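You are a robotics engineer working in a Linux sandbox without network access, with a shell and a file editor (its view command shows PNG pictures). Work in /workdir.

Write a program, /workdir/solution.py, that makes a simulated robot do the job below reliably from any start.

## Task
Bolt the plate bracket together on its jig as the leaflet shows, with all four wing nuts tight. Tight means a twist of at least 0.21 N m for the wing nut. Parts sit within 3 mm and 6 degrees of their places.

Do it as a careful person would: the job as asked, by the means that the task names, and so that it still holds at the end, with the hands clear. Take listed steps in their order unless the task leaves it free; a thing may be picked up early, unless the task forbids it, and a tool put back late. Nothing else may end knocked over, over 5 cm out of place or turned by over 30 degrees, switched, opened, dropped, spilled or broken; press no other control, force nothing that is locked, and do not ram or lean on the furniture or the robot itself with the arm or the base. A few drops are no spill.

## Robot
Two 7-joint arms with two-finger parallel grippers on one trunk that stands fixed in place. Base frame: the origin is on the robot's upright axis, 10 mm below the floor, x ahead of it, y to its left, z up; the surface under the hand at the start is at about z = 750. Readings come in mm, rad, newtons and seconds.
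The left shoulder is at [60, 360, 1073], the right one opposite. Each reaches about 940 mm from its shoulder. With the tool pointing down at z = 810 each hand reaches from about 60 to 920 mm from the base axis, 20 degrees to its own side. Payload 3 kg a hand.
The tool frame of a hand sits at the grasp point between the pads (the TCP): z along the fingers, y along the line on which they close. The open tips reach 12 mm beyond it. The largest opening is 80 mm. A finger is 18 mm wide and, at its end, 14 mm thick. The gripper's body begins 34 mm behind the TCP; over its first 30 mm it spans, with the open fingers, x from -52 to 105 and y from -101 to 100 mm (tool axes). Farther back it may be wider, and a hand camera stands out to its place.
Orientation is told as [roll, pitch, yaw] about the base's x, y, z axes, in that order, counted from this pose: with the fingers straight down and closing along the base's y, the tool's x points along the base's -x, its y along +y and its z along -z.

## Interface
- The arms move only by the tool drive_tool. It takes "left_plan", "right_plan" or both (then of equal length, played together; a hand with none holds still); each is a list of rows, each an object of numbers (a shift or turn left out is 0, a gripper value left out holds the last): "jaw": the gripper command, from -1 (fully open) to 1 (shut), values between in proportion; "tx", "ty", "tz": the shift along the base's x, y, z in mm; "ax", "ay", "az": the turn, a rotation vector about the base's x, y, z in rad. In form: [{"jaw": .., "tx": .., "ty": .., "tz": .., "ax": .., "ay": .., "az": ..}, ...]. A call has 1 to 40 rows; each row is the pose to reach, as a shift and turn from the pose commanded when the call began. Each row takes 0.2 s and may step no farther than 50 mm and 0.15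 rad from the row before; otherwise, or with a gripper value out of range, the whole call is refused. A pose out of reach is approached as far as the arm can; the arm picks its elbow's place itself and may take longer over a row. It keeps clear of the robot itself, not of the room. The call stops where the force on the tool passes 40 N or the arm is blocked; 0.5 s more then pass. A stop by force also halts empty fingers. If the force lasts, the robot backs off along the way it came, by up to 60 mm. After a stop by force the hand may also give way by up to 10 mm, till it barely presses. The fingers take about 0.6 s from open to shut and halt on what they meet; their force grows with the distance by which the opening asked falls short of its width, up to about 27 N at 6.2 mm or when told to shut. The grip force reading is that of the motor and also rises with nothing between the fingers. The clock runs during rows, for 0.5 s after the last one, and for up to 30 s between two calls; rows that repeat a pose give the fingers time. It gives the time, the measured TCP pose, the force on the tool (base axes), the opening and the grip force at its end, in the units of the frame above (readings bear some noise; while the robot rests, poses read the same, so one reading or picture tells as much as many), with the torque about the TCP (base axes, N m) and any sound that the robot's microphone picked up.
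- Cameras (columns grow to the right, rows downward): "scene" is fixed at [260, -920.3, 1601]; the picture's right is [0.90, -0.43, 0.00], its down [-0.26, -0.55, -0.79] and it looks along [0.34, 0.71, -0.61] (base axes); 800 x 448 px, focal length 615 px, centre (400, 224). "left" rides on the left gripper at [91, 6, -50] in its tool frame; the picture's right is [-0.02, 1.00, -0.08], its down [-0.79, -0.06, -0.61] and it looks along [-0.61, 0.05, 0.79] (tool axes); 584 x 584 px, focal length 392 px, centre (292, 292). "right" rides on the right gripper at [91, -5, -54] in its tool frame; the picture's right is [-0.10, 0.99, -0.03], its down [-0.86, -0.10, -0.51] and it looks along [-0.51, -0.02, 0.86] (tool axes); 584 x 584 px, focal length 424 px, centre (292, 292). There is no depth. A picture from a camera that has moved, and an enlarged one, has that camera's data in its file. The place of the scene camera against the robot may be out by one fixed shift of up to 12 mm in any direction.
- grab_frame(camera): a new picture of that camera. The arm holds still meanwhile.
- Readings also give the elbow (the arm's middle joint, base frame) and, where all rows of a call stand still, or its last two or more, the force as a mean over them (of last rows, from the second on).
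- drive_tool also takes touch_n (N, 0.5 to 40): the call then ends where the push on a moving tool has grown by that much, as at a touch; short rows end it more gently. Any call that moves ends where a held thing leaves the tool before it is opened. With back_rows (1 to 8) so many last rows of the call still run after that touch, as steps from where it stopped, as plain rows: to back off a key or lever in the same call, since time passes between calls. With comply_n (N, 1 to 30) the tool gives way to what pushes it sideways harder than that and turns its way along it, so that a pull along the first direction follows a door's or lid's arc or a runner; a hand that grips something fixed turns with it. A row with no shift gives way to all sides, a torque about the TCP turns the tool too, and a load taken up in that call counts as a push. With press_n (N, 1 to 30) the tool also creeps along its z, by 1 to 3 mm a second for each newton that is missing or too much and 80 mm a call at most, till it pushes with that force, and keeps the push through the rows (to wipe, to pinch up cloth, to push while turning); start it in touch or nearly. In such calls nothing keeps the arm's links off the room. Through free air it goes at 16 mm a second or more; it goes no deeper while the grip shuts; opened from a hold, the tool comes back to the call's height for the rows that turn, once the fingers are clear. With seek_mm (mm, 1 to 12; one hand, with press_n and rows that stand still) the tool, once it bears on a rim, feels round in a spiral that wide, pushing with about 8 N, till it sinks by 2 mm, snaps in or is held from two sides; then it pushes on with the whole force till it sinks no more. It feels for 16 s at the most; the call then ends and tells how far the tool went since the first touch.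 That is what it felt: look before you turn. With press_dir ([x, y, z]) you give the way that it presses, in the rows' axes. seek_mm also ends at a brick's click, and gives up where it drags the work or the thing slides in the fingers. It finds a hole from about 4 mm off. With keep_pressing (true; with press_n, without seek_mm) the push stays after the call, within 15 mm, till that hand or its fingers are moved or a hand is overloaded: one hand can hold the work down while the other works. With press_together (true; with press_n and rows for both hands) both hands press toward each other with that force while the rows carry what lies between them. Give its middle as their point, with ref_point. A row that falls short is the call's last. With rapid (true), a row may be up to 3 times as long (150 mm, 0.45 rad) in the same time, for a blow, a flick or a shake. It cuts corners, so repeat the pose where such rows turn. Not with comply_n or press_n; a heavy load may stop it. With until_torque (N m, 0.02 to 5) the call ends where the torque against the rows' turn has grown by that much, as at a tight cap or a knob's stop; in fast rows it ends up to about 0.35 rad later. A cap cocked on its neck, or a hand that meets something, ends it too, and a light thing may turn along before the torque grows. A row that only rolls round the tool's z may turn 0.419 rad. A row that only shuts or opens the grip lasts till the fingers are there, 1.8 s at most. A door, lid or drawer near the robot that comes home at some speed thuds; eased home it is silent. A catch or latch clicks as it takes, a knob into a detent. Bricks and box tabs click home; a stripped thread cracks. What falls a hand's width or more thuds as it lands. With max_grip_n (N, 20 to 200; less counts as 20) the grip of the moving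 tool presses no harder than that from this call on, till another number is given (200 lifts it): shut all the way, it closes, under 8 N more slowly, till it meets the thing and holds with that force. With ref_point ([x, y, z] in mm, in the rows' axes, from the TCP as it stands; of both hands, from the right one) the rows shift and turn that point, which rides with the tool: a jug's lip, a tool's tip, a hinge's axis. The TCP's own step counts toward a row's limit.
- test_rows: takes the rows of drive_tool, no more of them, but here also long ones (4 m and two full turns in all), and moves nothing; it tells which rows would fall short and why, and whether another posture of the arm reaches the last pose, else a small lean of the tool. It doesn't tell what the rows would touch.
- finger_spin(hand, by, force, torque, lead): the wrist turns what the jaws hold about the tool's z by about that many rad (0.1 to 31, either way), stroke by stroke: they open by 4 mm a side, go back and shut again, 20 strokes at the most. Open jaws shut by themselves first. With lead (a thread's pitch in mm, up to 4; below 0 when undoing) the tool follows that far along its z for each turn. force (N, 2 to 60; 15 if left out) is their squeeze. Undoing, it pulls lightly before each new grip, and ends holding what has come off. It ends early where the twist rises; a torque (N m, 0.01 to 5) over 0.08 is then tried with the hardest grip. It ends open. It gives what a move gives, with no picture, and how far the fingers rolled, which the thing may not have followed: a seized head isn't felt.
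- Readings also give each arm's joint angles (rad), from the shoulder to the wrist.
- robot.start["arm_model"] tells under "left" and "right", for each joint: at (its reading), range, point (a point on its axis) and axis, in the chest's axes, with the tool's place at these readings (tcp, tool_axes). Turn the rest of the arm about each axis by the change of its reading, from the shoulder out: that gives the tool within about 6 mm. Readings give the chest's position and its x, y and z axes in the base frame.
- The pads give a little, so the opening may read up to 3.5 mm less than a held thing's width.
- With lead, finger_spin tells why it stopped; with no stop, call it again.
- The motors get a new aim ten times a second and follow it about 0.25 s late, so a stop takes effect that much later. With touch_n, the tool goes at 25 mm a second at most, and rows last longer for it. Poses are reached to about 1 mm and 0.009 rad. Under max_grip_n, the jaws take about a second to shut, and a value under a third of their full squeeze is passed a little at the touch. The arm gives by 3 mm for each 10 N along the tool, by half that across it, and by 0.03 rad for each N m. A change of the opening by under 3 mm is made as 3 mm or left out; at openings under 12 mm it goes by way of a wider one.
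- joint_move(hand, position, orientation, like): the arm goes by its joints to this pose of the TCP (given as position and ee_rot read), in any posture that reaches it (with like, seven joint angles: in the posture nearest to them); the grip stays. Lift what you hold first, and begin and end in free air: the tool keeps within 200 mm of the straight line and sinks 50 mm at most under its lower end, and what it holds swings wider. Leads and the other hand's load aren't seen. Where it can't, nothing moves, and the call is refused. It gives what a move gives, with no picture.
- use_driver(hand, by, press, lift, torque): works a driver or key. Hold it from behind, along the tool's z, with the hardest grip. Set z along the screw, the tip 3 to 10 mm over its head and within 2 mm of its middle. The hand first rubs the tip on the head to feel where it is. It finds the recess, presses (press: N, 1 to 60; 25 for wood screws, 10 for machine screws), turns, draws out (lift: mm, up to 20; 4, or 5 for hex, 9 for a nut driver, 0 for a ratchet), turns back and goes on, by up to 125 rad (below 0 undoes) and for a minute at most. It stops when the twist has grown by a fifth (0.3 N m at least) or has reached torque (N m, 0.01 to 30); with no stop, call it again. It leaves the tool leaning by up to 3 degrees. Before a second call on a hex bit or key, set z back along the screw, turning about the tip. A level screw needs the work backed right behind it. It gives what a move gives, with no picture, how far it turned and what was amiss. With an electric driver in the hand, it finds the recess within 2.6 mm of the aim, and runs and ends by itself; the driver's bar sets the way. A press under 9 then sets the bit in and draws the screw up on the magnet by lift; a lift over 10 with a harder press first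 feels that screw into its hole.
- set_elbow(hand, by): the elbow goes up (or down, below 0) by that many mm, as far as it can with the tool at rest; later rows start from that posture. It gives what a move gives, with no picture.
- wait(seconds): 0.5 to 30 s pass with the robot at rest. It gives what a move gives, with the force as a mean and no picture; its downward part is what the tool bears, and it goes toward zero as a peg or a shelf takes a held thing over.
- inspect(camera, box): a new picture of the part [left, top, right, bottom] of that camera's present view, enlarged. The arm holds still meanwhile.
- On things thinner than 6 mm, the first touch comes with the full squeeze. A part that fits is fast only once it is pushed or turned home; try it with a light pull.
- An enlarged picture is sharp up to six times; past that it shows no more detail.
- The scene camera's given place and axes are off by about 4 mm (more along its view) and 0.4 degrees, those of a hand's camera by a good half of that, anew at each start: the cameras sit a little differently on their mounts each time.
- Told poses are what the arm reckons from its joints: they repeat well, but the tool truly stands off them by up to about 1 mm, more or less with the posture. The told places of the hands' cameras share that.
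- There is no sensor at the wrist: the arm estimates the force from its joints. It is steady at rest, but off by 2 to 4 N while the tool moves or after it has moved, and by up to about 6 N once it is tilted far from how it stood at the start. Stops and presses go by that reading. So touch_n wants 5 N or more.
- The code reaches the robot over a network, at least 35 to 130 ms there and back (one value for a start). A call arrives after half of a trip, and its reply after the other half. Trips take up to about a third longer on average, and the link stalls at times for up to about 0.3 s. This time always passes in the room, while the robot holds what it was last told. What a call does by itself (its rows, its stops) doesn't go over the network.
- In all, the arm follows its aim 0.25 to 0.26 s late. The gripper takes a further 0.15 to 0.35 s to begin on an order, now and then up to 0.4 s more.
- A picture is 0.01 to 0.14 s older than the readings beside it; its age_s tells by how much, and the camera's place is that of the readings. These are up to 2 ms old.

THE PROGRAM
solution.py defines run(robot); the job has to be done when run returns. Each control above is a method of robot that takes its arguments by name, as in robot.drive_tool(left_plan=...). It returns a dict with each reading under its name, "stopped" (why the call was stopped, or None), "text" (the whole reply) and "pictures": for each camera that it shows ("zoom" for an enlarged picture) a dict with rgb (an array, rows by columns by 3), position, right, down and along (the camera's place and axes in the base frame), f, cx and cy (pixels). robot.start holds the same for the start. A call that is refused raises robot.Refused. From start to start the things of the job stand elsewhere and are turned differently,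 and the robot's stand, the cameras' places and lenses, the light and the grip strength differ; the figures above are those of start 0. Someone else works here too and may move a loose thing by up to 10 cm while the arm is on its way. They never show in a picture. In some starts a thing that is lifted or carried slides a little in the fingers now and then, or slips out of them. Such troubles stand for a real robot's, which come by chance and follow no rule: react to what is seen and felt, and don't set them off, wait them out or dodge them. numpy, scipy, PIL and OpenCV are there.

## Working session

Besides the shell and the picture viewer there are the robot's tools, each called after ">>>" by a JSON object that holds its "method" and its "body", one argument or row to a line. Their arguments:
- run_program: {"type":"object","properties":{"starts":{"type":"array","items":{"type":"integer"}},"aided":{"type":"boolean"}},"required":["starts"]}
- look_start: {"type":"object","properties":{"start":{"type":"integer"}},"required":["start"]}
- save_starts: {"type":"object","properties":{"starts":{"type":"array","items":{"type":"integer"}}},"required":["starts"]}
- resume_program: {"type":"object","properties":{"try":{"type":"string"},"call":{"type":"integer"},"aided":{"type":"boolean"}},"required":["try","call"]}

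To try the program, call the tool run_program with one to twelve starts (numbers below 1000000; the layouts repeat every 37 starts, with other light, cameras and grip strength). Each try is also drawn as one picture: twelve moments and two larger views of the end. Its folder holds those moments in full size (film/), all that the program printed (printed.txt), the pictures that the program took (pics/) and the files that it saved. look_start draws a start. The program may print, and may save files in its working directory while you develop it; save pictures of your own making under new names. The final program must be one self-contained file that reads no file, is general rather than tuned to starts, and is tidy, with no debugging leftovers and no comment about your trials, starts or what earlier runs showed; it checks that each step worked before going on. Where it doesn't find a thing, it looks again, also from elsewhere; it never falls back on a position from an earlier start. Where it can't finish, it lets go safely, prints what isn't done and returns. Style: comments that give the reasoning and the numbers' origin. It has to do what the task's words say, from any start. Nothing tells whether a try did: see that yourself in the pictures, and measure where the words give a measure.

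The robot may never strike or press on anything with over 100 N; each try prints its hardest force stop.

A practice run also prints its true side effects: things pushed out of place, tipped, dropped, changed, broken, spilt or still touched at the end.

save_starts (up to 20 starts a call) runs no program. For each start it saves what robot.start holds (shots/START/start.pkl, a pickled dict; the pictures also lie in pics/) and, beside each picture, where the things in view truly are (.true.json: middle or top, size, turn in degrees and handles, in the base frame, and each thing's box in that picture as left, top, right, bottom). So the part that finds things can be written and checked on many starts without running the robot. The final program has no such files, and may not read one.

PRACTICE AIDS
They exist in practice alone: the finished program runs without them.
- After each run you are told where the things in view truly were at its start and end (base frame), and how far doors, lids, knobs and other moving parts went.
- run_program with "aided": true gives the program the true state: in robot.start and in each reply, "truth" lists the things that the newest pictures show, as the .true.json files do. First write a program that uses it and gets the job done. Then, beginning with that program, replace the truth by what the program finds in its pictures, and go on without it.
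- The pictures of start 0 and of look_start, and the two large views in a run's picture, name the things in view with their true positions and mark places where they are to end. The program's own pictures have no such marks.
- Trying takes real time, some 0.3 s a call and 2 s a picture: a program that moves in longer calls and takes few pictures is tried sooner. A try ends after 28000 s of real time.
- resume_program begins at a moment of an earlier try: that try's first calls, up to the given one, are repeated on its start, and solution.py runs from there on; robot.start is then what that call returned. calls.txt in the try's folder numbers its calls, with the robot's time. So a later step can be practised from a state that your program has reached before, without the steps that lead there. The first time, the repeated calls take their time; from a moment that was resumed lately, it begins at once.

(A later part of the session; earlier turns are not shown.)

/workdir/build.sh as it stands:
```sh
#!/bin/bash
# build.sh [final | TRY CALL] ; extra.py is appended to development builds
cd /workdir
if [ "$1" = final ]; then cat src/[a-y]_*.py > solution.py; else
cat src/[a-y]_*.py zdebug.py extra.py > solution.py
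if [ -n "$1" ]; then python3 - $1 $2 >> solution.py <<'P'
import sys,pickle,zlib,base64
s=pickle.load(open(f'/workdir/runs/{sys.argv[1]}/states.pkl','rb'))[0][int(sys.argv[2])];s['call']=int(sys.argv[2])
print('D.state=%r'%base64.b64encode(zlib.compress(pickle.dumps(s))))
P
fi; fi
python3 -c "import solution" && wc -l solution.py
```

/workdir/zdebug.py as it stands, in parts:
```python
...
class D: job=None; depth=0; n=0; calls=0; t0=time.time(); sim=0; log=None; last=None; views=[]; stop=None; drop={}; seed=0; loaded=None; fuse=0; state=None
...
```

>>> {"method": "resume_program", "body": {
  "try": "041_start151",
  "call": 203,
  "aided": true
}}

```text
start 151: the program ran to its end; ended at 646 s after 144 calls; force stops 0; side effects: none; picture: runs/043_start151/film.png
truly, at the start (base frame, mm): slim bracket plate middle [576.0, 227.0, 755.0], turned 86.0 degrees; grey felt liner middle [680.0, 421.0, 756.0], turned 163.0 degrees; slim bracket plate middle [694.0, 535.0, 755.0], turned 180.0 degrees; long bolt middle [682.0, 21.0, 759.0], turned -166.0 degrees; white spacer middle [620.0, -153.0, 748.0], turned 156.0 degrees; wide washer middle [614.0, 54.0, 750.0], turned -105.0 degrees; long bolt middle [460.0, -48.0, 750.0], turned -123.0 degrees; white spacer middle [780.0, 119.0, 748.0], turned 177.0 degrees; wide washer middle [611.0, -4.0, 750.0], turned 90.0 degrees; long bolt middle [671.0, 60.0, 759.0], turned -172.0 degrees; white spacer middle [629.0, 243.0, 748.0], turned -98.0 degrees; wide washer middle [606.0, -61.0, 750.0], turned -96.0 degrees; long bolt middle [811.0, 157.0, 759.0], turned -69.0 degrees; white spacer middle [546.0, 4.0, 748.0], turned -55.0 degrees; wide washer middle [603.0, -119.0, 750.0], turned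 -101.0 degrees; wing nut middle [709.0, 2.0, 746.0], turned 109.0 degrees
truly, at the end (base frame, mm): slim bracket plate middle [710.0, 219.0, 763.0], turned 86.0 degrees; grey felt liner middle [710.0, 219.0, 767.0], turned 86.0 degrees; slim bracket plate middle [710.0, 218.0, 787.0], turned 86.0 degrees; long bolt middle [709.0, 188.0, 777.0], turned 146.0 degrees; wide washer middle [614.0, 55.0, 750.0], turned -105.0 degrees; long bolt middle [713.0, 248.0, 777.0], turned -154.0 degrees; white spacer middle [713.0, 248.0, 778.0], turned -168.0 degrees; wide washer middle [611.0, -4.0, 750.0], turned 90.0 degrees; long bolt middle [704.0, 129.0, 777.0], turned 147.0 degrees; white spacer middle [705.0, 129.0, 778.0], turned -109.0 degrees; wide washer middle [606.0, -61.0, 750.0], turned -96.0 degrees; white spacer middle [708.0, 189.0, 778.0], turned -34.0 degrees; wide washer middle [603.0, -119.0, 750.0], turned -101.0 degrees; wing nut middle [709.0, 1.0, 746.0], turned 109.0 degrees; wing nut middle [468.0, 60.0, 738.0], turned 7.0 degrees; wing nut middle [490.0, -38.0, 746.0], turned -115.0 degrees
[347] fitted 11 real 406 MB 381
```

```bash
cd /workdir && W=140 ./lg 043 151 200 260 "see_jig" | grep "!!\|choose\|note_fitted\|identify_sheet\|nudge\|move"; cat > extra.py <<'E'
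D.stop=lambda j,k,s: D.sim>4500
D.drop={'bolt':.3,'plate':.4,'liner':.4,'spacer':.3,'washer':.3,'wing nut':.2}
E
cp -r src tmp/src_044; ./build.sh
```

```text
210 choose liner [0. 24.6]
210 move -> shift plate at [-26.9 233.6 18.29] t6.3 y69.0 cost 4.3 grip 1.3 L [-26.9 233.7 27.74] lean0 roll-33
215 move -> shift plate at [-26.9 233.5 18.21] t6.0 y68.9 cost 4.3 grip 1.2 L [-26.8 233.7 27.75] lean0 roll-33
222 !! Trying again: the fingers didn't take the plate as planned.
235 identify_sheet -> plate [-11.1 263.9 3.15] t3.7 y75.0 0.79
235 choose liner [0. 24.6]
235 move -> fit liner at [-39.3 209.3 14.29] t0.0 y74.0 cost 0.4 grip 0.0 L [-39.3 209.3 24.79] lean0 roll-26
239 move -> fit liner at [-39.2 209.6 14.44] t0.1 y74.0 cost 0.4 grip 0.0 L [-39.2 209.6 24.87] lean0 roll-26
253 note_fitted -> liner 6 real 275
257 choose spacer [-90. 29.6]
257 move -> fit spacer at [-67.1 -376.9 0.05] t0.3 y9.4 cost 0.6 grip 0.2 L [-67.0 -376.9 16.05] lean0 roll-47
257 move -> fit spacer at [-149.9 -224.6 0.05] t0.3 y8.1 cost 0.4 grip 0.0 L [-149.8 -224.5 16.05] lean0 roll-54
257 move -> fit spacer at [76.9 -94.7 0.08] t0.5 y0.3 cost 0.6 grip 0.2 L [76.8 -94.8 16.08] lean0 roll-161
257 move -> fit spacer at [-81.3 20.4 0.07] t0.4 y1.3 cost 0.4 grip 0.0 L [-81.3 20.3 16.07] lean0 roll-18
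2246 solution.py
```

>>> {"method": "run_program", "body": {
  "starts": [185,186,187,188,189,190,191,192,193,195],
  "aided": true
}}

```text
start 185: the program ran to its end; ended at 2346 s after 1157 calls; force stops 0; side effects: none; picture: runs/044_start185/film.png
truly, at the start (base frame, mm): slim bracket plate middle [661.0, 45.0, 764.0], turned 86.0 degrees; grey felt liner middle [779.0, 233.0, 765.0], turned 168.0 degrees; slim bracket plate middle [787.0, 346.0, 764.0], turned 180.0 degrees; long bolt middle [781.0, -261.0, 768.0], turned 5.0 degrees; white spacer middle [776.0, -341.0, 756.0], turned 27.0 degrees; wide washer middle [694.0, -132.0, 759.0], turned -75.0 degrees; long bolt middle [838.0, -283.0, 768.0], turned -4.0 degrees; white spacer middle [585.0, -257.0, 756.0], turned -120.0 degrees; wide washer middle [688.0, -190.0, 759.0], turned 97.0 degrees; long bolt middle [589.0, -180.0, 768.0], turned 27.0 degrees; white spacer middle [864.0, -148.0, 756.0], turned 98.0 degrees; wide washer middle [682.0, -248.0, 759.0], turned 72.0 degrees; long bolt middle [738.0, -106.0, 768.0], turned -83.0 degrees; white spacer middle [843.0, -336.0, 756.0], turned -103.0 degrees; wide washer middle [676.0, -304.0, 759.0], turned -98.0 degrees; wing nut middle [599.0, -332.0, 755.0], turned 22.0 degrees
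truly, at the end (base frame, mm): slim bracket plate middle [797.0, 29.0, 772.0], turned 84.0 degrees; grey felt liner middle [796.0, 28.0, 776.0], turned 84.0 degrees; slim bracket plate middle [796.0, 28.0, 796.0], turned 84.0 degrees; long bolt middle [805.0, 118.0, 786.0], turned -108.0 degrees; white spacer middle [805.0, 118.0, 786.0], turned 131.0 degrees; wide washer middle [805.0, 118.0, 798.0], turned 110.0 degrees; wide washer middle [799.0, 58.0, 798.0], turned -66.0 degrees; wing nut middle [805.0, 118.0, 807.0], turned 53.0 degrees; wing nut middle [787.0, -61.0, 807.0], turned 144.0 degrees; wing nut middle [793.0, -1.0, 807.0], turned 179.0 degrees; wing nut middle [799.0, 58.0, 807.0], turned -132.0 degrees; label middle [669.0, -677.0, 815.0], turned -96.0 degrees; label feeder middle [709.0, -681.0, 777.0], turned -96.0 degrees; mailer left inner wall middle [630.0, -830.0, 741.0], turned to -0.0 degrees (shut 90.0, open 0.0); mailer left wall top middle [630.0, -864.0, 741.0], turned to -0.0 degrees (shut 90.0, open 0.0); mailer left front ear middle [543.0, -908.0, 741.0], turned to -0.0 degrees (shut 90.0, open 0.0)
truly, parts that move: mailer left inner wall turns from 90 (shut) to 0 (open) degrees: -0 at the start, -0 to -0 on the way, -0 at the end; mailer left wall top turns from 90 (shut) to 0 (open) degrees: -0 at the start, -0 to -0 on the way, -0 at the end; mailer left front ear turns from 90 (shut) to 0 (open) degrees: -0 at the start, -0 to -0 on the way, -0 at the end
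[1155] The bracket is bolted together, with all four wing nuts tight.
[1157] fitted 19 real 2888 MB 424

start 186: the program ran to its end; ended at 2494 s after 1306 calls; force stops 0; side effects: none; picture: runs/044_start186/film.png
truly, at the start (base frame, mm): slim bracket plate middle [587.0, 198.0, 761.0], turned -92.0 degrees; grey felt liner middle [689.0, 399.0, 762.0], turned 161.0 degrees; slim bracket plate middle [693.0, 500.0, 761.0], turned 173.0 degrees; long bolt middle [824.0, -182.0, 756.0], turned -91.0 degrees; white spacer middle [530.0, 236.0, 754.0], turned -180.0 degrees; wide washer middle [632.0, 26.0, 757.0], turned 78.0 degrees; long bolt middle [600.0, -16.0, 765.0], turned -114.0 degrees; white spacer middle [565.0, -34.0, 754.0], turned 57.0 degrees; wide washer middle [630.0, -31.0, 757.0], turned -107.0 degrees; long bolt middle [510.0, -123.0, 765.0], turned -156.0 degrees; white spacer middle [553.0, -105.0, 754.0], turned -73.0 degrees; wide washer middle [628.0, -89.0, 757.0], turned -111.0 degrees; long bolt middle [632.0, -177.0, 765.0], turned -11.0 degrees; white spacer middle [526.0, -34.0, 754.0], turned 159.0 degrees; wide washer middle [627.0, -147.0, 757.0], turned 69.0 degrees; wing nut middle [510.0, 64.0, 752.0], turned -5.0 degrees
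truly, at the end (base frame, mm): slim bracket plate middle [722.0, 193.0, 769.0], turned -91.0 degrees; grey felt liner middle [722.0, 195.0, 773.0], turned 89.0 degrees; slim bracket plate middle [722.0, 194.0, 793.0], turned 89.0 degrees; long bolt middle [725.0, 284.0, 783.0], turned -103.0 degrees; white spacer middle [720.0, 104.0, 784.0], turned -180.0 degrees; wide washer middle [724.0, 284.0, 796.0], turned 102.0 degrees; white spacer middle [724.0, 284.0, 784.0], turned -30.0 degrees; wide washer middle [723.0, 224.0, 796.0], turned 97.0 degrees; wing nut middle [719.0, 104.0, 805.0], turned 146.0 degrees; wing nut middle [725.0, 284.0, 805.0], turned -127.0 degrees; wing nut middle [721.0, 164.0, 805.0], turned -168.0 degrees; wing nut middle [723.0, 224.0, 805.0], turned 27.0 degrees; label middle [646.0, -519.0, 812.0], turned -92.0 degrees; mailer left front ear middle [518.0, -720.0, 738.0], turned to -0.0 degrees (shut 90.0, open 0.0); mailer left inner wall middle [607.0, -644.0, 738.0], turned to 0.0 degrees (shut 90.0, open 0.0); mailer left wall top middle [606.0, -678.0, 738.0], turned to 0.0 degrees (shut 90.0, open 0.0)
truly, parts that move: mailer left front ear turns from 90 (shut) to 0 (open) degrees: -0 at the start, -0 to -0 on the way, -0 at the end; mailer left inner wall turns from 90 (shut) to 0 (open) degrees: 0 at the start, 0 to 0 on the way, 0 at the end; mailer left wall top turns from 90 (shut) to 0 (open) degrees: 0 at the start, 0 to 0 on the way, 0 at the end
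[1304] The bracket is bolted together, with all four wing nuts tight.
[1306] fitted 19 real 3013 MB 430

start 187: the program ran to its end; ended at 2180 s after 1130 calls; force stops 0; side effects: none; picture: runs/044_start187/film.png
truly, at the start (base frame, mm): slim bracket plate middle [630.0, 230.0, 760.0], turned 95.0 degrees; grey felt liner middle [710.0, 442.0, 761.0], turned 166.0 degrees; slim bracket plate middle [696.0, 554.0, 760.0], turned 4.0 degrees; long bolt middle [590.0, 175.0, 764.0], turned -56.0 degrees; white spacer middle [534.0, 143.0, 744.0], turned -84.0 degrees; wide washer middle [701.0, 68.0, 755.0], turned -88.0 degrees; long bolt middle [853.0, 356.0, 764.0], turned -22.0 degrees; white spacer middle [829.0, -152.0, 744.0], turned -168.0 degrees; wide washer middle [707.0, 10.0, 755.0], turned -70.0 degrees; long bolt middle [596.0, -99.0, 764.0], turned 161.0 degrees; white spacer middle [640.0, -80.0, 753.0], turned 35.0 degrees; wide washer middle [714.0, -47.0, 755.0], turned 112.0 degrees; long bolt middle [850.0, 160.0, 764.0], turned -136.0 degrees; white spacer middle [641.0, -157.0, 753.0], turned 166.0 degrees; wide washer middle [720.0, -105.0, 755.0], turned 110.0 degrees; wing nut middle [770.0, 20.0, 751.0], turned -120.0 degrees
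truly, at the end (base frame, mm): slim bracket plate middle [767.0, 247.0, 768.0], turned 97.0 degrees; grey felt liner middle [767.0, 247.0, 772.0], turned 97.0 degrees; slim bracket plate middle [767.0, 247.0, 792.0], turned -83.0 degrees; long bolt middle [777.0, 157.0, 782.0], turned -96.0 degrees; white spacer middle [763.0, 277.0, 783.0], turned -143.0 degrees; wide washer middle [771.0, 217.0, 794.0], turned -55.0 degrees; long bolt middle [764.0, 277.0, 782.0], turned -36.0 degrees; white spacer middle [756.0, 336.0, 783.0], turned -26.0 degrees; wide washer middle [777.0, 157.0, 794.0], turned -85.0 degrees; wide washer middle [764.0, 277.0, 794.0], turned 131.0 degrees; long bolt middle [757.0, 336.0, 782.0], turned -157.0 degrees; wide washer middle [757.0, 336.0, 794.0], turned 147.0 degrees; wing nut middle [764.0, 277.0, 803.0], turned 27.0 degrees; wing nut middle [757.0, 336.0, 803.0], turned 51.0 degrees; wing nut middle [770.0, 217.0, 803.0], turned -173.0 degrees; wing nut middle [777.0, 157.0, 803.0], turned 18.0 degrees
[1128] The bracket is bolted together, with all four wing nuts tight.
[1130] fitted 19 real 2793 MB 424

start 188: the program ran to its end; ended at 859 s after 432 calls; force stops 0; side effects: none; picture: runs/044_start188/film.png
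truly, at the start (base frame, mm): slim bracket plate middle [576.0, 227.0, 763.0], turned 86.0 degrees; grey felt liner middle [680.0, 421.0, 764.0], turned 163.0 degrees; slim bracket plate middle [694.0, 535.0, 763.0], turned 180.0 degrees; long bolt middle [682.0, 21.0, 767.0], turned -166.0 degrees; white spacer middle [620.0, -153.0, 755.0], turned 156.0 degrees; wide washer middle [614.0, 54.0, 758.0], turned -105.0 degrees; long bolt middle [460.0, -48.0, 758.0], turned -123.0 degrees; white spacer middle [780.0, 119.0, 755.0], turned 177.0 degrees; wide washer middle [611.0, -4.0, 758.0], turned 90.0 degrees; long bolt middle [671.0, 60.0, 767.0], turned -172.0 degrees; white spacer middle [629.0, 243.0, 755.0], turned -98.0 degrees; wide washer middle [606.0, -61.0, 758.0], turned -96.0 degrees; long bolt middle [811.0, 157.0, 767.0], turned -69.0 degrees; white spacer middle [546.0, 4.0, 755.0], turned -55.0 degrees; wide washer middle [603.0, -119.0, 758.0], turned -101.0 degrees; wing nut middle [709.0, 2.0, 754.0], turned 109.0 degrees
truly, at the end (base frame, mm): slim bracket plate middle [576.0, 227.0, 763.0], turned 86.0 degrees; grey felt liner middle [680.0, 421.0, 764.0], turned 163.0 degrees; slim bracket plate middle [694.0, 535.0, 763.0], turned 180.0 degrees; long bolt middle [652.0, 18.0, 751.0], turned -100.0 degrees; white spacer middle [620.0, -153.0, 755.0], turned 156.0 degrees; wide washer middle [614.0, 54.0, 758.0], turned -105.0 degrees; long bolt middle [618.0, 194.0, 751.0], turned 166.0 degrees; white spacer middle [780.0, 119.0, 755.0], turned 177.0 degrees; wide washer middle [611.0, -4.0, 758.0], turned 90.0 degrees; long bolt middle [704.0, 129.0, 785.0], turned 146.0 degrees; white spacer middle [628.0, 245.0, 755.0], turned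 -99.0 degrees; wide washer middle [606.0, -61.0, 758.0], turned -96.0 degrees; long bolt middle [811.0, 157.0, 767.0], turned -69.0 degrees; white spacer middle [546.0, 4.0, 755.0], turned -55.0 degrees; wide washer middle [603.0, -119.0, 758.0], turned -101.0 degrees; wing nut middle [709.0, 0.0, 754.0], turned 109.0 degrees
[430] Not finished: too many tries have failed. Parts still to fit: {'bolt': 3, 'plate': 2, 'liner': 1, 'spacer': 4, 'washer': 4, 'wing nut': 4}. Wing nuts tight: 0 of 4.
[432] fitted 1 real 1030 MB 449

start 189: the program ran to its end; ended at 1825 s after 1018 calls; force stops 0; side effects: none; picture: runs/044_start189/film.png
truly, at the start (base frame, mm): slim bracket plate middle [602.0, 305.0, 756.0], turned 97.0 degrees; grey felt liner middle [672.0, 513.0, 757.0], turned -6.0 degrees; slim bracket plate middle [660.0, 620.0, 756.0], turned -1.0 degrees; long bolt middle [618.0, 444.0, 760.0], turned 38.0 degrees; white spacer middle [543.0, 385.0, 749.0], turned -150.0 degrees; wide washer middle [672.0, 142.0, 752.0], turned -103.0 degrees; long bolt middle [728.0, 142.0, 760.0], turned 109.0 degrees; white spacer middle [570.0, -83.0, 749.0], turned -39.0 degrees; wide washer middle [680.0, 85.0, 752.0], turned 96.0 degrees; long bolt middle [790.0, 64.0, 760.0], turned 166.0 degrees; white spacer middle [841.0, 142.0, 749.0], turned 80.0 degrees; wide washer middle [687.0, 27.0, 752.0], turned 105.0 degrees; long bolt middle [863.0, 215.0, 751.0], turned -46.0 degrees; white spacer middle [677.0, -89.0, 740.0], turned -28.0 degrees; wide washer middle [694.0, -31.0, 752.0], turned -107.0 degrees; wing nut middle [801.0, 5.0, 747.0], turned 80.0 degrees
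truly, at the end (base frame, mm): slim bracket plate middle [736.0, 321.0, 764.0], turned 97.0 degrees; grey felt liner middle [736.0, 322.0, 768.0], turned -82.0 degrees; slim bracket plate middle [736.0, 322.0, 788.0], turned -83.0 degrees; long bolt middle [747.0, 232.0, 778.0], turned 24.0 degrees; white spacer middle [747.0, 233.0, 779.0], turned -157.0 degrees; white spacer middle [733.0, 351.0, 779.0], turned 98.0 degrees; long bolt middle [725.0, 411.0, 778.0], turned -94.0 degrees; wide washer middle [725.0, 411.0, 791.0], turned -66.0 degrees; wing nut middle [725.0, 411.0, 800.0], turned 75.0 degrees; wing nut middle [740.0, 292.0, 800.0], turned -106.0 degrees; wing nut middle [747.0, 232.0, 800.0], turned -140.0 degrees; wing nut middle [733.0, 351.0, 800.0], turned -111.0 degrees; mailer left front ear middle [673.0, -613.0, 733.0], turned to -0.0 degrees (shut 90.0, open 0.0); mailer front wall middle [687.0, -733.0, 733.0], turned to 0.0 degrees (shut 90.0, open 0.0); mailer left inner wall middle [749.0, -524.0, 733.0], turned to 0.0 degrees (shut 90.0, open 0.0); mailer left wall top middle [754.0, -558.0, 733.0], turned to 0.0 degrees (shut 90.0, open 0.0)
truly, parts that move: mailer left front ear turns from 90 (shut) to 0 (open) degrees: -0 at the start, -0 to -0 on the way, -0 at the end; mailer front wall turns from 90 (shut) to 0 (open) degrees: 0 at the start, 0 to 0 on the way, 0 at the end; mailer left inner wall turns from 90 (shut) to 0 (open) degrees: 0 at the start, 0 to 0 on the way, 0 at the end; mailer left wall top turns from 90 (shut) to 0 (open) degrees: 0 at the start, 0 to 0 on the way, 0 at the end
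[1016] The bracket is bolted together, with all four wing nuts tight.
[1018] fitted 19 real 2662 MB 417

start 190: the program ran to its end; ended at 791 s after 411 calls; force stops 2, the hardest at 40 N; side effects: none; picture: runs/044_start190/film.png
truly, at the start (base frame, mm): slim bracket plate middle [570.0, 254.0, 769.0], turned 88.0 degrees; grey felt liner middle [668.0, 454.0, 770.0], turned 172.0 degrees; slim bracket plate middle [674.0, 557.0, 769.0], turned -1.0 degrees; long bolt middle [632.0, 258.0, 773.0], turned 102.0 degrees; white spacer middle [475.0, -91.0, 762.0], turned 141.0 degrees; wide washer middle [613.0, 82.0, 764.0], turned -64.0 degrees; long bolt middle [632.0, 234.0, 773.0], turned -107.0 degrees; white spacer middle [769.0, -34.0, 762.0], turned 137.0 degrees; wide washer middle [612.0, 25.0, 764.0], turned 106.0 degrees; long bolt middle [794.0, -151.0, 764.0], turned -14.0 degrees; white spacer middle [471.0, -54.0, 762.0], turned 32.0 degrees; wide washer middle [609.0, -33.0, 764.0], turned -110.0 degrees; long bolt middle [634.0, 114.0, 773.0], turned 141.0 degrees; white spacer middle [482.0, -30.0, 762.0], turned -167.0 degrees; wide washer middle [606.0, -91.0, 764.0], turned 74.0 degrees; wing nut middle [490.0, 218.0, 760.0], turned -116.0 degrees
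truly, at the end (base frame, mm): slim bracket plate middle [570.0, 254.0, 769.0], turned 88.0 degrees; grey felt liner middle [668.0, 454.0, 770.0], turned 172.0 degrees; slim bracket plate middle [674.0, 557.0, 769.0], turned -1.0 degrees; long bolt middle [702.0, 160.0, 791.0], turned 88.0 degrees; white spacer middle [475.0, -91.0, 762.0], turned 141.0 degrees; wide washer middle [613.0, 82.0, 764.0], turned -64.0 degrees; long bolt middle [704.0, 220.0, 791.0], turned -152.0 degrees; white spacer middle [769.0, -34.0, 762.0], turned 137.0 degrees; wide washer middle [612.0, 25.0, 764.0], turned 106.0 degrees; long bolt middle [530.0, 415.0, 758.0], turned -169.0 degrees; white spacer middle [471.0, -54.0, 762.0], turned 32.0 degrees; wide washer middle [609.0, -33.0, 764.0], turned -110.0 degrees; long bolt middle [706.0, 279.0, 791.0], turned 147.0 degrees; white spacer middle [482.0, -30.0, 762.0], turned -167.0 degrees; wide washer middle [606.0, -91.0, 764.0], turned 74.0 degrees; wing nut middle [489.0, 216.0, 760.0], turned -116.0 degrees
[409] Not finished: too many tries have failed. Parts still to fit: {'bolt': 1, 'plate': 2, 'liner': 1, 'spacer': 4, 'washer': 4, 'wing nut': 4}. Wing nuts tight: 0 of 4.
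[411] fitted 3 real 849 MB 453

start 191: the program ran to its end; ended at 1156 s after 606 calls; force stops 0; side effects: none; picture: runs/044_start191/film.png
truly, at the start (base frame, mm): slim bracket plate middle [548.0, 213.0, 772.0], turned 88.0 degrees; grey felt liner middle [652.0, 407.0, 773.0], turned 6.0 degrees; slim bracket plate middle [658.0, 524.0, 772.0], turned 12.0 degrees; long bolt middle [784.0, 216.0, 776.0], turned 76.0 degrees; white spacer middle [533.0, -69.0, 764.0], turned 18.0 degrees; wide washer middle [592.0, 42.0, 767.0], turned -107.0 degrees; long bolt middle [761.0, 134.0, 776.0], turned 9.0 degrees; white spacer middle [721.0, -176.0, 764.0], turned 132.0 degrees; wide washer middle [590.0, -16.0, 767.0], turned 97.0 degrees; long bolt middle [638.0, -18.0, 776.0], turned -59.0 degrees; white spacer middle [455.0, -43.0, 764.0], turned -86.0 degrees; wide washer middle [587.0, -74.0, 767.0], turned -97.0 degrees; long bolt middle [688.0, 1.0, 776.0], turned -91.0 degrees; white spacer middle [670.0, -98.0, 764.0], turned 49.0 degrees; wide washer middle [585.0, -132.0, 767.0], turned 84.0 degrees; wing nut middle [478.0, 212.0, 763.0], turned -115.0 degrees
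truly, at the end (base frame, mm): slim bracket plate middle [682.0, 208.0, 780.0], turned 88.0 degrees; grey felt liner middle [683.0, 208.0, 784.0], turned -92.0 degrees; slim bracket plate middle [682.0, 209.0, 804.0], turned -92.0 degrees; long bolt middle [679.0, 118.0, 794.0], turned 28.0 degrees; wide washer middle [626.0, 125.0, 757.0], turned -62.0 degrees; long bolt middle [682.0, 178.0, 794.0], turned -32.0 degrees; wide washer middle [679.0, 118.0, 806.0], turned 117.0 degrees; long bolt middle [686.0, 298.0, 794.0], turned -92.0 degrees; wide washer middle [682.0, 178.0, 806.0], turned -78.0 degrees; long bolt middle [684.0, 238.0, 794.0], turned -153.0 degrees; white spacer middle [684.0, 238.0, 794.0], turned 73.0 degrees; wing nut middle [479.0, 214.0, 762.0], turned -115.0 degrees; wing nut middle [448.0, -115.0, 762.0], turned -30.0 degrees; wing nut middle [438.0, -175.0, 754.0], turned 85.0 degrees; wing nut middle [545.0, 1.0, 762.0], turned 42.0 degrees; label middle [602.0, -504.0, 822.0], turned -92.0 degrees
[604] Not finished: too many tries have failed. Parts still to fit: {'washer': 1, 'wing nut': 4}. Wing nuts tight: 0 of 4.
[606] fitted 14 real 1265 MB 407

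start 192: the program ran to its end; ended at 2418 s after 1262 calls; force stops 0; side effects: none; picture: runs/044_start192/film.png
truly, at the start (base frame, mm): slim bracket plate middle [662.0, 197.0, 761.0], turned 93.0 degrees; grey felt liner middle [755.0, 397.0, 762.0], turned 157.0 degrees; slim bracket plate middle [762.0, 509.0, 761.0], turned -20.0 degrees; long bolt middle [809.0, -124.0, 765.0], turned 91.0 degrees; white spacer middle [636.0, 22.0, 753.0], turned -73.0 degrees; wide washer middle [717.0, 28.0, 756.0], turned -77.0 degrees; long bolt middle [670.0, -22.0, 765.0], turned -54.0 degrees; white spacer middle [889.0, -108.0, 753.0], turned 101.0 degrees; wide washer middle [717.0, -30.0, 756.0], turned 98.0 degrees; long bolt middle [806.0, -14.0, 765.0], turned 127.0 degrees; white spacer middle [685.0, -171.0, 753.0], turned 26.0 degrees; wide washer middle [718.0, -88.0, 756.0], turned 103.0 degrees; long bolt middle [732.0, -199.0, 756.0], turned -148.0 degrees; white spacer middle [874.0, -166.0, 753.0], turned 121.0 degrees; wide washer middle [718.0, -146.0, 756.0], turned 104.0 degrees; wing nut middle [623.0, -97.0, 752.0], turned -164.0 degrees
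truly, at the end (base frame, mm): slim bracket plate middle [800.0, 198.0, 769.0], turned 91.0 degrees; grey felt liner middle [800.0, 198.0, 773.0], turned 90.0 degrees; slim bracket plate middle [800.0, 199.0, 793.0], turned -89.0 degrees; long bolt middle [800.0, 229.0, 783.0], turned 79.0 degrees; white spacer middle [801.0, 109.0, 783.0], turned -61.0 degrees; wide washer middle [801.0, 109.0, 795.0], turned -89.0 degrees; long bolt middle [801.0, 109.0, 783.0], turned 18.0 degrees; white spacer middle [798.0, 289.0, 783.0], turned 119.0 degrees; wide washer middle [800.0, 169.0, 795.0], turned 122.0 degrees; long bolt middle [800.0, 169.0, 783.0], turned 76.0 degrees; wide washer middle [800.0, 229.0, 795.0], turned 120.0 degrees; long bolt middle [800.0, 289.0, 783.0], turned -41.0 degrees; wide washer middle [800.0, 289.0, 795.0], turned 145.0 degrees; wing nut middle [801.0, 109.0, 804.0], turned -160.0 degrees; wing nut middle [800.0, 289.0, 804.0], turned 36.0 degrees; wing nut middle [800.0, 229.0, 804.0], turned 171.0 degrees
[1260] The bracket is bolted together, with all four wing nuts tight.
[1262] fitted 19 real 2930 MB 444

start 193: the program ran to its end; ended at 993 s after 401 calls; force stops 0; side effects: none; picture: runs/044_start193/film.png
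truly, at the start (base frame, mm): slim bracket plate middle [520.0, 70.0, 761.0], turned -96.0 degrees; grey felt liner middle [640.0, 263.0, 762.0], turned 5.0 degrees; slim bracket plate middle [647.0, 366.0, 761.0], turned 12.0 degrees; long bolt middle [748.0, -147.0, 756.0], turned -170.0 degrees; white spacer middle [439.0, 63.0, 753.0], turned -133.0 degrees; wide washer middle [552.0, -105.0, 756.0], turned 98.0 degrees; long bolt middle [622.0, -250.0, 765.0], turned 86.0 degrees; white spacer middle [398.0, -275.0, 753.0], turned 162.0 degrees; wide washer middle [546.0, -162.0, 756.0], turned -112.0 degrees; long bolt middle [550.0, -310.0, 765.0], turned 52.0 degrees; white spacer middle [379.0, -188.0, 745.0], turned -105.0 degrees; wide washer middle [540.0, -221.0, 756.0], turned -107.0 degrees; long bolt middle [544.0, -333.0, 756.0], turned -116.0 degrees; white spacer middle [470.0, -83.0, 753.0], turned 77.0 degrees; wide washer middle [534.0, -277.0, 756.0], turned -87.0 degrees; wing nut middle [404.0, -116.0, 744.0], turned 33.0 degrees
truly, at the end (base frame, mm): slim bracket plate middle [654.0, 54.0, 769.0], turned -96.0 degrees; grey felt liner middle [677.0, 192.0, 773.0], turned -28.0 degrees; slim bracket plate middle [647.0, 366.0, 761.0], turned 12.0 degrees; long bolt middle [645.0, -34.0, 783.0], turned -157.0 degrees; white spacer middle [439.0, 63.0, 753.0], turned -133.0 degrees; wide washer middle [552.0, -105.0, 756.0], turned 98.0 degrees; long bolt middle [652.0, 25.0, 783.0], turned 83.0 degrees; white spacer middle [398.0, -275.0, 753.0], turned 162.0 degrees; wide washer middle [546.0, -162.0, 756.0], turned -112.0 degrees; long bolt middle [658.0, 85.0, 783.0], turned 23.0 degrees; white spacer middle [379.0, -188.0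, 745.0], turned -105.0 degrees; wide washer middle [540.0, -221.0, 756.0], turned -107.0 degrees; long bolt middle [664.0, 145.0, 783.0], turned -97.0 degrees; white spacer middle [470.0, -83.0, 753.0], turned 77.0 degrees; wide washer middle [534.0, -277.0, 756.0], turned -87.0 degrees; wing nut middle [404.0, -116.0, 744.0], turned 33.0 degrees
[399] Not finished: too many tries have failed. Parts still to fit: {'liner': 1, 'spacer': 4, 'plate': 1, 'washer': 4, 'wing nut': 4}. Wing nuts tight: 0 of 4.
[401] fitted 5 real 1076 MB 396

start 195: the program ran to its end; ended at 893 s after 442 calls; force stops 0; side effects: none; picture: runs/044_start195/film.png
truly, at the start (base frame, mm): slim bracket plate middle [609.0, 149.0, 760.0], turned 87.0 degrees; grey felt liner middle [710.0, 348.0, 761.0], turned 155.0 degrees; slim bracket plate middle [722.0, 453.0, 760.0], turned 167.0 degrees; long bolt middle [541.0, 79.0, 764.0], turned -51.0 degrees; white spacer middle [823.0, -151.0, 753.0], turned 63.0 degrees; wide washer middle [650.0, -24.0, 756.0], turned 69.0 degrees; long bolt middle [770.0, -63.0, 764.0], turned -179.0 degrees; white spacer middle [818.0, -203.0, 753.0], turned -117.0 degrees; wide washer middle [648.0, -81.0, 756.0], turned 104.0 degrees; long bolt middle [667.0, 32.0, 764.0], turned -121.0 degrees; white spacer middle [829.0, 154.0, 753.0], turned 4.0 degrees; wide washer middle [645.0, -139.0, 756.0], turned 99.0 degrees; long bolt middle [693.0, -61.0, 764.0], turned -32.0 degrees; white spacer middle [601.0, -238.0, 753.0], turned 82.0 degrees; wide washer middle [642.0, -197.0, 756.0], turned 90.0 degrees; wing nut middle [521.0, -120.0, 751.0], turned -12.0 degrees
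truly, at the end (base frame, mm): slim bracket plate middle [736.0, 139.0, 772.0], turned 87.0 degrees; grey felt liner middle [742.0, 142.0, 791.0], turned 88.0 degrees; slim bracket plate middle [722.0, 453.0, 760.0], turned 167.0 degrees; long bolt middle [728.0, 107.0, 776.0], turned -82.0 degrees; white spacer middle [823.0, -151.0, 753.0], turned 63.0 degrees; wide washer middle [650.0, -24.0, 756.0], turned 69.0 degrees; long bolt middle [734.0, 228.0, 776.0], turned 123.0 degrees; white spacer middle [818.0, -203.0, 753.0], turned -117.0 degrees; wide washer middle [648.0, -81.0, 756.0], turned 104.0 degrees; long bolt middle [724.0, 47.0, 776.0], turned -155.0 degrees; white spacer middle [830.0, 154.0, 753.0], turned 4.0 degrees; wide washer middle [645.0, -139.0, 756.0], turned 99.0 degrees; long bolt middle [731.0, 167.0, 776.0], turned -53.0 degrees; white spacer middle [601.0, -238.0, 753.0], turned 82.0 degrees; wide washer middle [642.0, -197.0, 756.0], turned 90.0 degrees; wing nut middle [523.0, -120.0, 751.0], turned -12.0 degrees
[439] Not finished: too many tries have failed. Parts still to fit: {'liner': 1, 'spacer': 4, 'plate': 1, 'washer': 4, 'wing nut': 4}. Wing nuts tight: 0 of 4.
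[442] fitted 5 real 1064 MB 399
```

```bash
cd /workdir; W=135 ./lg 044 188 85 300 "see_jig\|lower ->\|measure ->\|choose\|cost 0.[0-9] " | cut -c1-135 | head -60
```

```text
86 identify -> [111.9 -55.2 -0.58] bolt [104.5 -54.2 0.09] t0.2 y24.2 [0.86, 0.42, 0.18, 0.31]
86 survey -> []
86 move -> fit bolt at [-231.4 -282.6 -9.05] t0.1 y31.4 cost 0.0 grip 0.0 L [-231.3 -282.6 27.95] lean0 roll-44
86 move -> fit bolt at [-28.4 -160.6 0.03] t0.3 y42.0 cost 0.0 grip 0.0 L [-28.5 -160.7 37.03] lean0 roll-64
86 move -> fit bolt at [-15.4 -199.0 0.03] t0.3 y48.2 cost 0.0 grip 0.0 L [-15.6 -199.1 37.03] lean0 roll-61
86 move -> fit bolt at [104.5 -54.2 0.02] t0.2 y24.2 cost 0.4 grip 0.3 L [104.0 -54.2 36.99] lean6 roll0
90 move -> fit bolt at [-27.5 -161.1 0.02] t0.3 y43.6 cost 0.0 grip 0.0 L [-27.6 -161.2 37.02] lean0 roll-64
97 pick -> w 4.8 hold [0.0 0.1 36.97]
98 . {} F [-1.5, 0.3, 0.0] T [-0.26, -0.02, 0.1] w 0.0 at [-1.7 -94.0 122.99] ['stopped in row 8 (left hand): the held thing left the t
98 !! Trying again: the left arm was stopped on its way: stopped in row 8 (left hand): the held thing left the tool
101 check_stack 
101 survey 
101 survey -> ['bolt']
101 survey 
104 identify -> [-0.6 -136.5 8.06] bolt [-9.8 -113.6 10.19] t0.2 y17.4 [0.86, 0.35, 0.22, 0.27]
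104 survey -> []
104 move -> fit bolt at [-9.8 -113.6 10.02] t0.2 y17.4 cost 0.0 grip 0.0 L [-9.9 -113.6 47.02] lean0 roll-68
108 move -> fit bolt at [-10.0 -114.1 10.02] t0.2 y17.2 cost 0.0 grip 0.0 L [-10.1 -114.0 47.02] lean0 roll-68
115 pick -> w 4.8 hold [-0.0 0.0 36.48]
118 check_hold -> [-0.2 -0.2 -0.37] [0.1 -0.1 0.13] [0.68]
119 line_up -> part at [0.4 -91.0 24.49] t0.2 y0.0 [0.68, 0.63]
123 note_fitted -> bolt 1 real 281
123 fit -> ['[0.4 -90.8 18.49] t0.1 y-0.0'] [0.71]
123 move -> fit bolt at [-231.4 -282.6 -9.05] t0.1 y31.4 cost 0.0 grip 0.0 L [-231.3 -282.6 27.95] lean0 roll-44
123 move -> fit bolt at [-15.4 -199.0 0.03] t0.3 y48.2 cost 0.0 grip 0.0 L [-15.6 -199.1 37.03] lean0 roll-61
123 move -> fit bolt at [104.5 -54.2 0.02] t0.2 y24.2 cost 0.4 grip 0.3 L [104.0 -54.2 36.99] lean6 roll0
127 move -> fit bolt at [-14.9 -199.9 0.01] t0.1 y48.0 cost 0.0 grip 0.0 L [-14.9 -199.9 37.01] lean0 roll-61
134 pick -> w 4.8 hold [0.0 0.0 36.92]
137 check_hold -> [-0.0 -0.1 -0.17] [0. -0.2 -0.51] [0.83]
138 line_up -> part at [1.3 -30.9 24.22] t0.1 y0.2 [0.83, 0.73]
139 . {'touch_n': 8.0} F [-1.3, -0.8, 0.6] T [-0.09, -0.21, 0.14] w 4.8 at [0.9 -31.0 56.87] ['stopped in row 4 (left hand): the force 
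143 note_fitted -> bolt 2 real 312
143 fit -> ['[0.7 -31.0 18.46] t0.3 y0.1'] [0.65]
143 move -> fit bolt at [-231.4 -282.6 -9.05] t0.1 y31.4 cost 0.0 grip 0.0 L [-231.3 -282.6 27.95] lean0 roll-44
143 move -> fit bolt at [104.5 -54.2 0.02] t0.2 y24.2 cost 0.4 grip 0.3 L [104.0 -54.2 36.99] lean6 roll0
147 move -> fit bolt at [-231.0 -282.9 -9.06] t0.1 y31.2 cost 0.0 grip 0.0 L [-231.1 -282.9 27.94] lean0 roll-44
154 pick -> w 4.4 hold [-0.2 0.0 37.35]
157 check_hold -> [-0.1 -0.3 -0.32] [0.4 -0.0 0.92] [0.58]
159 line_up -> part at [-0.2 28.9 24.32] t0.1 y-0.5 [0.58, 0.72]
160 . {'touch_n': 8.0} F [-0.1, 0.5, -0.6] T [0.01, -0.06, 0.04] w 4.4 at [0.8 28.9 57.74] ['stopped in row 4 (left hand): the force on
161 . {'touch_n': 8.0} F [-0.1, 0.5, -0.5] T [0.01, -0.04, 0.03] w 4.4 at [0.8 28.9 57.74] ['stopped in row 3 (left hand): the force on
162 . {'press_n': 6, 'seek_mm': 2.5} F [-0.8, -6.6, 7.8] T [-0.23, -0.2, 0.13] w 4.8 at [-1.5 26.5 54.34] ['the left tool went since th
165 fit -> ['[0.5 29.1 17.31] t0.8 y-1.0'] [0.21]
169 !! Trying again: no bolt is where one was seen.
172 check_stack 
180 survey 
180 survey -> ['bolt']
180 survey 
183 identify -> [-2.1 4.7 18.19] bolt [-0.1 25.8 28.01] t112.3 y13.9 [0.68, 0.32, 0.34, 0.32]
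189 survey -> []
189 move -> shift bolt at [0.9 25.4 28.25] t112.8 y14.6 cost 4.6 grip 0.0 L [0.7 23.6 34.48] lean0 roll-90
193 move -> shift bolt at [0.7 25.2 28.59] t114.8 y15.8 cost 4.6 grip 0.0 L [0.5 23.4 34.75] lean0 roll-91
200 pick -> w 10.0 hold [1.3 -0. 5.95]
202 . {} F [-1.4, -0.3, -1.1] T [0.03, -0.19, 0.16] w 0.0 at [-11.1 -80.5 107.28] 
202 !! Trying again: the left arm was stopped on its way: INJECTED.
205 check_stack 
213 survey 
213 survey -> ['bolt']
213 survey 
216 identify -> [-88.6 -20.4 8.4 ] bolt [-86.3 -11.9 5.61] t93.9 y-3.7 [0.61, 0.31, 0.21, 0.34]
```

```bash
cd /workdir && W=135 ./lg 044 188 216 440 "see_jig\|lower ->\|measure ->\|choose\|survey\|104.5 -54" | cut -c1-135 | awk '!/move ->/ || !s[$4 $5 $6 $7 int($1/6)]++' | head -70; grep -h "seek_mm" runs/04[0-4]_*/log.txt | wc -l
```

```text
216 identify -> [-88.6 -20.4 8.4 ] bolt [-86.3 -11.9 5.61] t93.9 y-3.7 [0.61, 0.31, 0.21, 0.34]
223 identify -> [16.9 -22.6 18.37] bolt [3.8 -27.8 27.28] t100.7 y115.3 [0.57, 0.64, 0.35, 0.39]
227 move -> shift bolt at [3.6 -28.0 28.39] t111.3 y120.5 cost 4.6 grip 0.0 L [30.2 -19.4 24.48] lean0 roll27
231 move -> shift bolt at [3.5 -27.9 28.4 ] t111.6 y119.4 cost 4.6 grip 0.0 L [30.3 -19.9 24.37] lean0 roll26
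238 pick -> w 4.4 hold [28.7 0. -4.49]
240 check_hold -> [-3.1 0.1 3.07] [0.1 1.2 0.64] [0.54]
245 identify -> [-39.5 -199.7 9.79] bolt [-14.5 -194.2 6.75] t95.4 y-65.7 [0.66]
245 move -> shift bolt at [-14.5 -194.2 6.54] t95.4 y-65.7 cost 21.2 grip 0.0 L [-31.9 -198.6 11.85] lean0 roll40
249 move -> shift bolt at [-14.8 -194.2 5.26] t93.3 y-69.8 cost 21.2 grip 0.0 L [-20.6 -195.7 12.14] lean0 roll39
256 pick -> w 10.4 hold [-5.1 0. 7.38]
258 check_hold -> [-0.1 -0.3 -0.38] [-0.0 -0.3 -1.11] [0.68]
263 identify -> [-39.4 -199. 4.42] bolt [-21.0 -193.8 5.45] t92.7 y-69.2 [0.7]
263 move -> shift bolt at [-21.0 -193.8 5.22] t92.7 y-69.2 cost 21.2 grip 0.0 L [-22.9 -194.3 12.13] lean0 roll41
267 move -> shift bolt at [-20.8 -193.7 5.42] t93.7 y-68.2 cost 21.2 grip 0.0 L [-22.7 -194.3 12.3 ] lean0 roll40
274 pick -> w 10.4 hold [-1.1 0. 7.4 ]
276 check_hold -> [-0.1 -0.1 -0.16] [-0.0 0.1 -0.95] [0.67]
281 identify -> [-39.6 -199.4 4.54] bolt [-22.4 -194.2 6.86] t95.7 y-62.6 [0.72]
281 move -> shift bolt at [-22.4 -194.2 6.71] t95.7 y-62.6 cost 21.2 grip 0.0 L [-39.5 -199.6 11.94] lean0 roll43
285 move -> shift bolt at [-21.6 -193.9 5.29] t93.5 y-67.0 cost 21.2 grip 0.0 L [-23.5 -194.5 12.17] lean0 roll42
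292 pick -> w 10.4 hold [-1.5 -0. 7.23]
294 check_hold -> [-5.5 -0.5 3.94] [-0.5 -2.9 -1. ] [0.68]
300 identify -> [-39.7 -199.6 4.49] bolt [-29.3 -189.6 5.6 ] t92.9 y-61.2 [0.68]
300 move -> shift bolt at [-29.3 -189.6 5.2 ] t92.9 y-61.2 cost 21.2 grip 0.0 L [-31.1 -190.4 12.1 ] lean0 roll48
304 move -> shift bolt at [-29.1 -189.2 5.38] t93.6 y-60.2 cost 21.2 grip 0.0 L [-30.9 -190.0 12.26] lean0 roll48
311 pick -> w 10.4 hold [-1.4 0. 7.23]
313 check_hold -> [-0.0 -0.3 0.01] [-0.0 0.1 -1.46] [0.67]
318 identify -> [-38.9 -199.4 3.99] bolt [-21.9 -201.1 5.22] t79.7 y-111.8 [0.74]
318 move -> stand up bolt at [-21.9 -201.1 4.94] t79.7 y-111.8 cost 1.2 grip 0.7 L [-48.1 -199.1 17.05] lean24 roll22
322 move -> shift bolt at [-20.1 -201.2 6.6 ] t95.5 y-85.7 cost 21.2 grip 0.0 L [-38.0 -199.6 11.88] lean0 roll21
329 pick -> w 4.1 hold [-17.6 0. 5.95]
331 check_hold -> [-3.6 0.0 2.78] [0.0 -0.2 -0.31] [0.71]
336 identify -> [-39.7 -199.7 4.49] bolt [-24.1 -201.0 5.31] t92.9 y-89.9 [0.73]
336 move -> stand up bolt at [-24.1 -201.0 5.2 ] t92.9 y-89.9 cost 2.0 grip 0.8 R [-50.8 -198.7 13.84] lean24 roll-42
341 move -> shift bolt at [-24.3 -200.5 5.07] t90.6 y-92.5 cost 21.2 grip 0.0 R [-42.3 -199.4 11.87] lean0 roll-40
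348 pick -> w 4.1 hold [-17.8 -0. 7.51]
350 check_hold -> [-0.0 -0.0 -0.19] [0.0 -1.2 -0.91] [0.6]
355 identify -> [-39.9 -199.2 4.85] bolt [-20.4 -201.3 5.23] t90.2 y-94.0 [0.74]
355 move -> shift bolt at [-20.4 -201.3 5.03] t90.2 y-94.0 cost 21.2 grip 0.0 L [-38.4 -199.9 11.95] lean0 roll21
360 move -> shift bolt at [-20.2 -201.2 5.28] t93.5 y-88.4 cost 21.1 grip 0.0 L [-22.2 -201.0 12.16] lean0 roll21
367 pick -> w 10.4 hold [-1.4 -0. 7.15]
369 check_hold -> [-0.0 -0.1 -0.11] [-0.2 -0.0 -0.67] [0.67]
374 identify -> [-39.1 -199.8 4.2 ] bolt [-20.1 -201.0 5.32] t90.1 y-93.0 [0.74]
374 move -> shift bolt at [-20.1 -201.0 5.03] t90.1 y-93.0 cost 21.1 grip 0.0 L [-38.1 -200.0 11.98] lean0 roll22
378 move -> shift bolt at [-19.6 -200.9 6.74] t95.7 y-83.6 cost 21.2 grip 0.0 L [-37.5 -199.8 11.95] lean0 roll22
385 pick -> w 4.1 hold [-17.2 -0. 5.84]
387 check_hold -> [-4.1 -0. 2.98] [0.0 -0.2 -0.22] [0.7]
393 identify -> [-39.4 -199.5 5.04] bolt [-24.5 -200.3 5.55] t93.3 y-87.3 [0.72]
393 move -> shift bolt at [-24.5 -200.3 5.24] t93.3 y-87.3 cost 21.1 grip 0.0 L [-26.5 -200.1 12.13] lean0 roll22
397 move -> shift bolt at [-24.7 -200.0 7.5 ] t96.9 y-81.3 cost 21.1 grip 0.0 L [-42.5 -199.1 12.35] lean0 roll23
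404 pick -> w 4.1 hold [-17.3 -0. 4.87]
406 check_hold -> [-1.6 0.0 1.76] [0.1 1.9 -0.52] [0.68]
411 identify -> [-39.2 -199.5 4.33] bolt [-21.5 -201.2 5.64] t93.4 y-87.8 [0.72]
411 move -> shift bolt at [-21.5 -201.2 5.23] t93.4 y-87.8 cost 21.1 grip 0.0 L [-23.5 -201.1 12.11] lean0 roll22
415 move -> shift bolt at [-21.7 -200.8 7.59] t97.0 y-81.2 cost 21.1 grip 0.0 L [-39.5 -199.8 12.39] lean0 roll22
422 pick -> w 4.1 hold [-17.0 -0. 4.92]
424 check_hold -> [-5.6 0.1 4.18] [0.1 0.0 -0.14] [0.67]
430 identify -> [-39.2 -199.7 4.98] bolt [-26.1 -207.0 5.51] t93.0 y-92.9 [0.73]
430 !! Not finished: too many tries have failed. Parts still to fit: {'bolt': 3, 'plate': 2, 'liner': 1, 'spacer': 4, 'washer': 4, 'win
432 !! fitted 1 real 1030 MB 449
16
```

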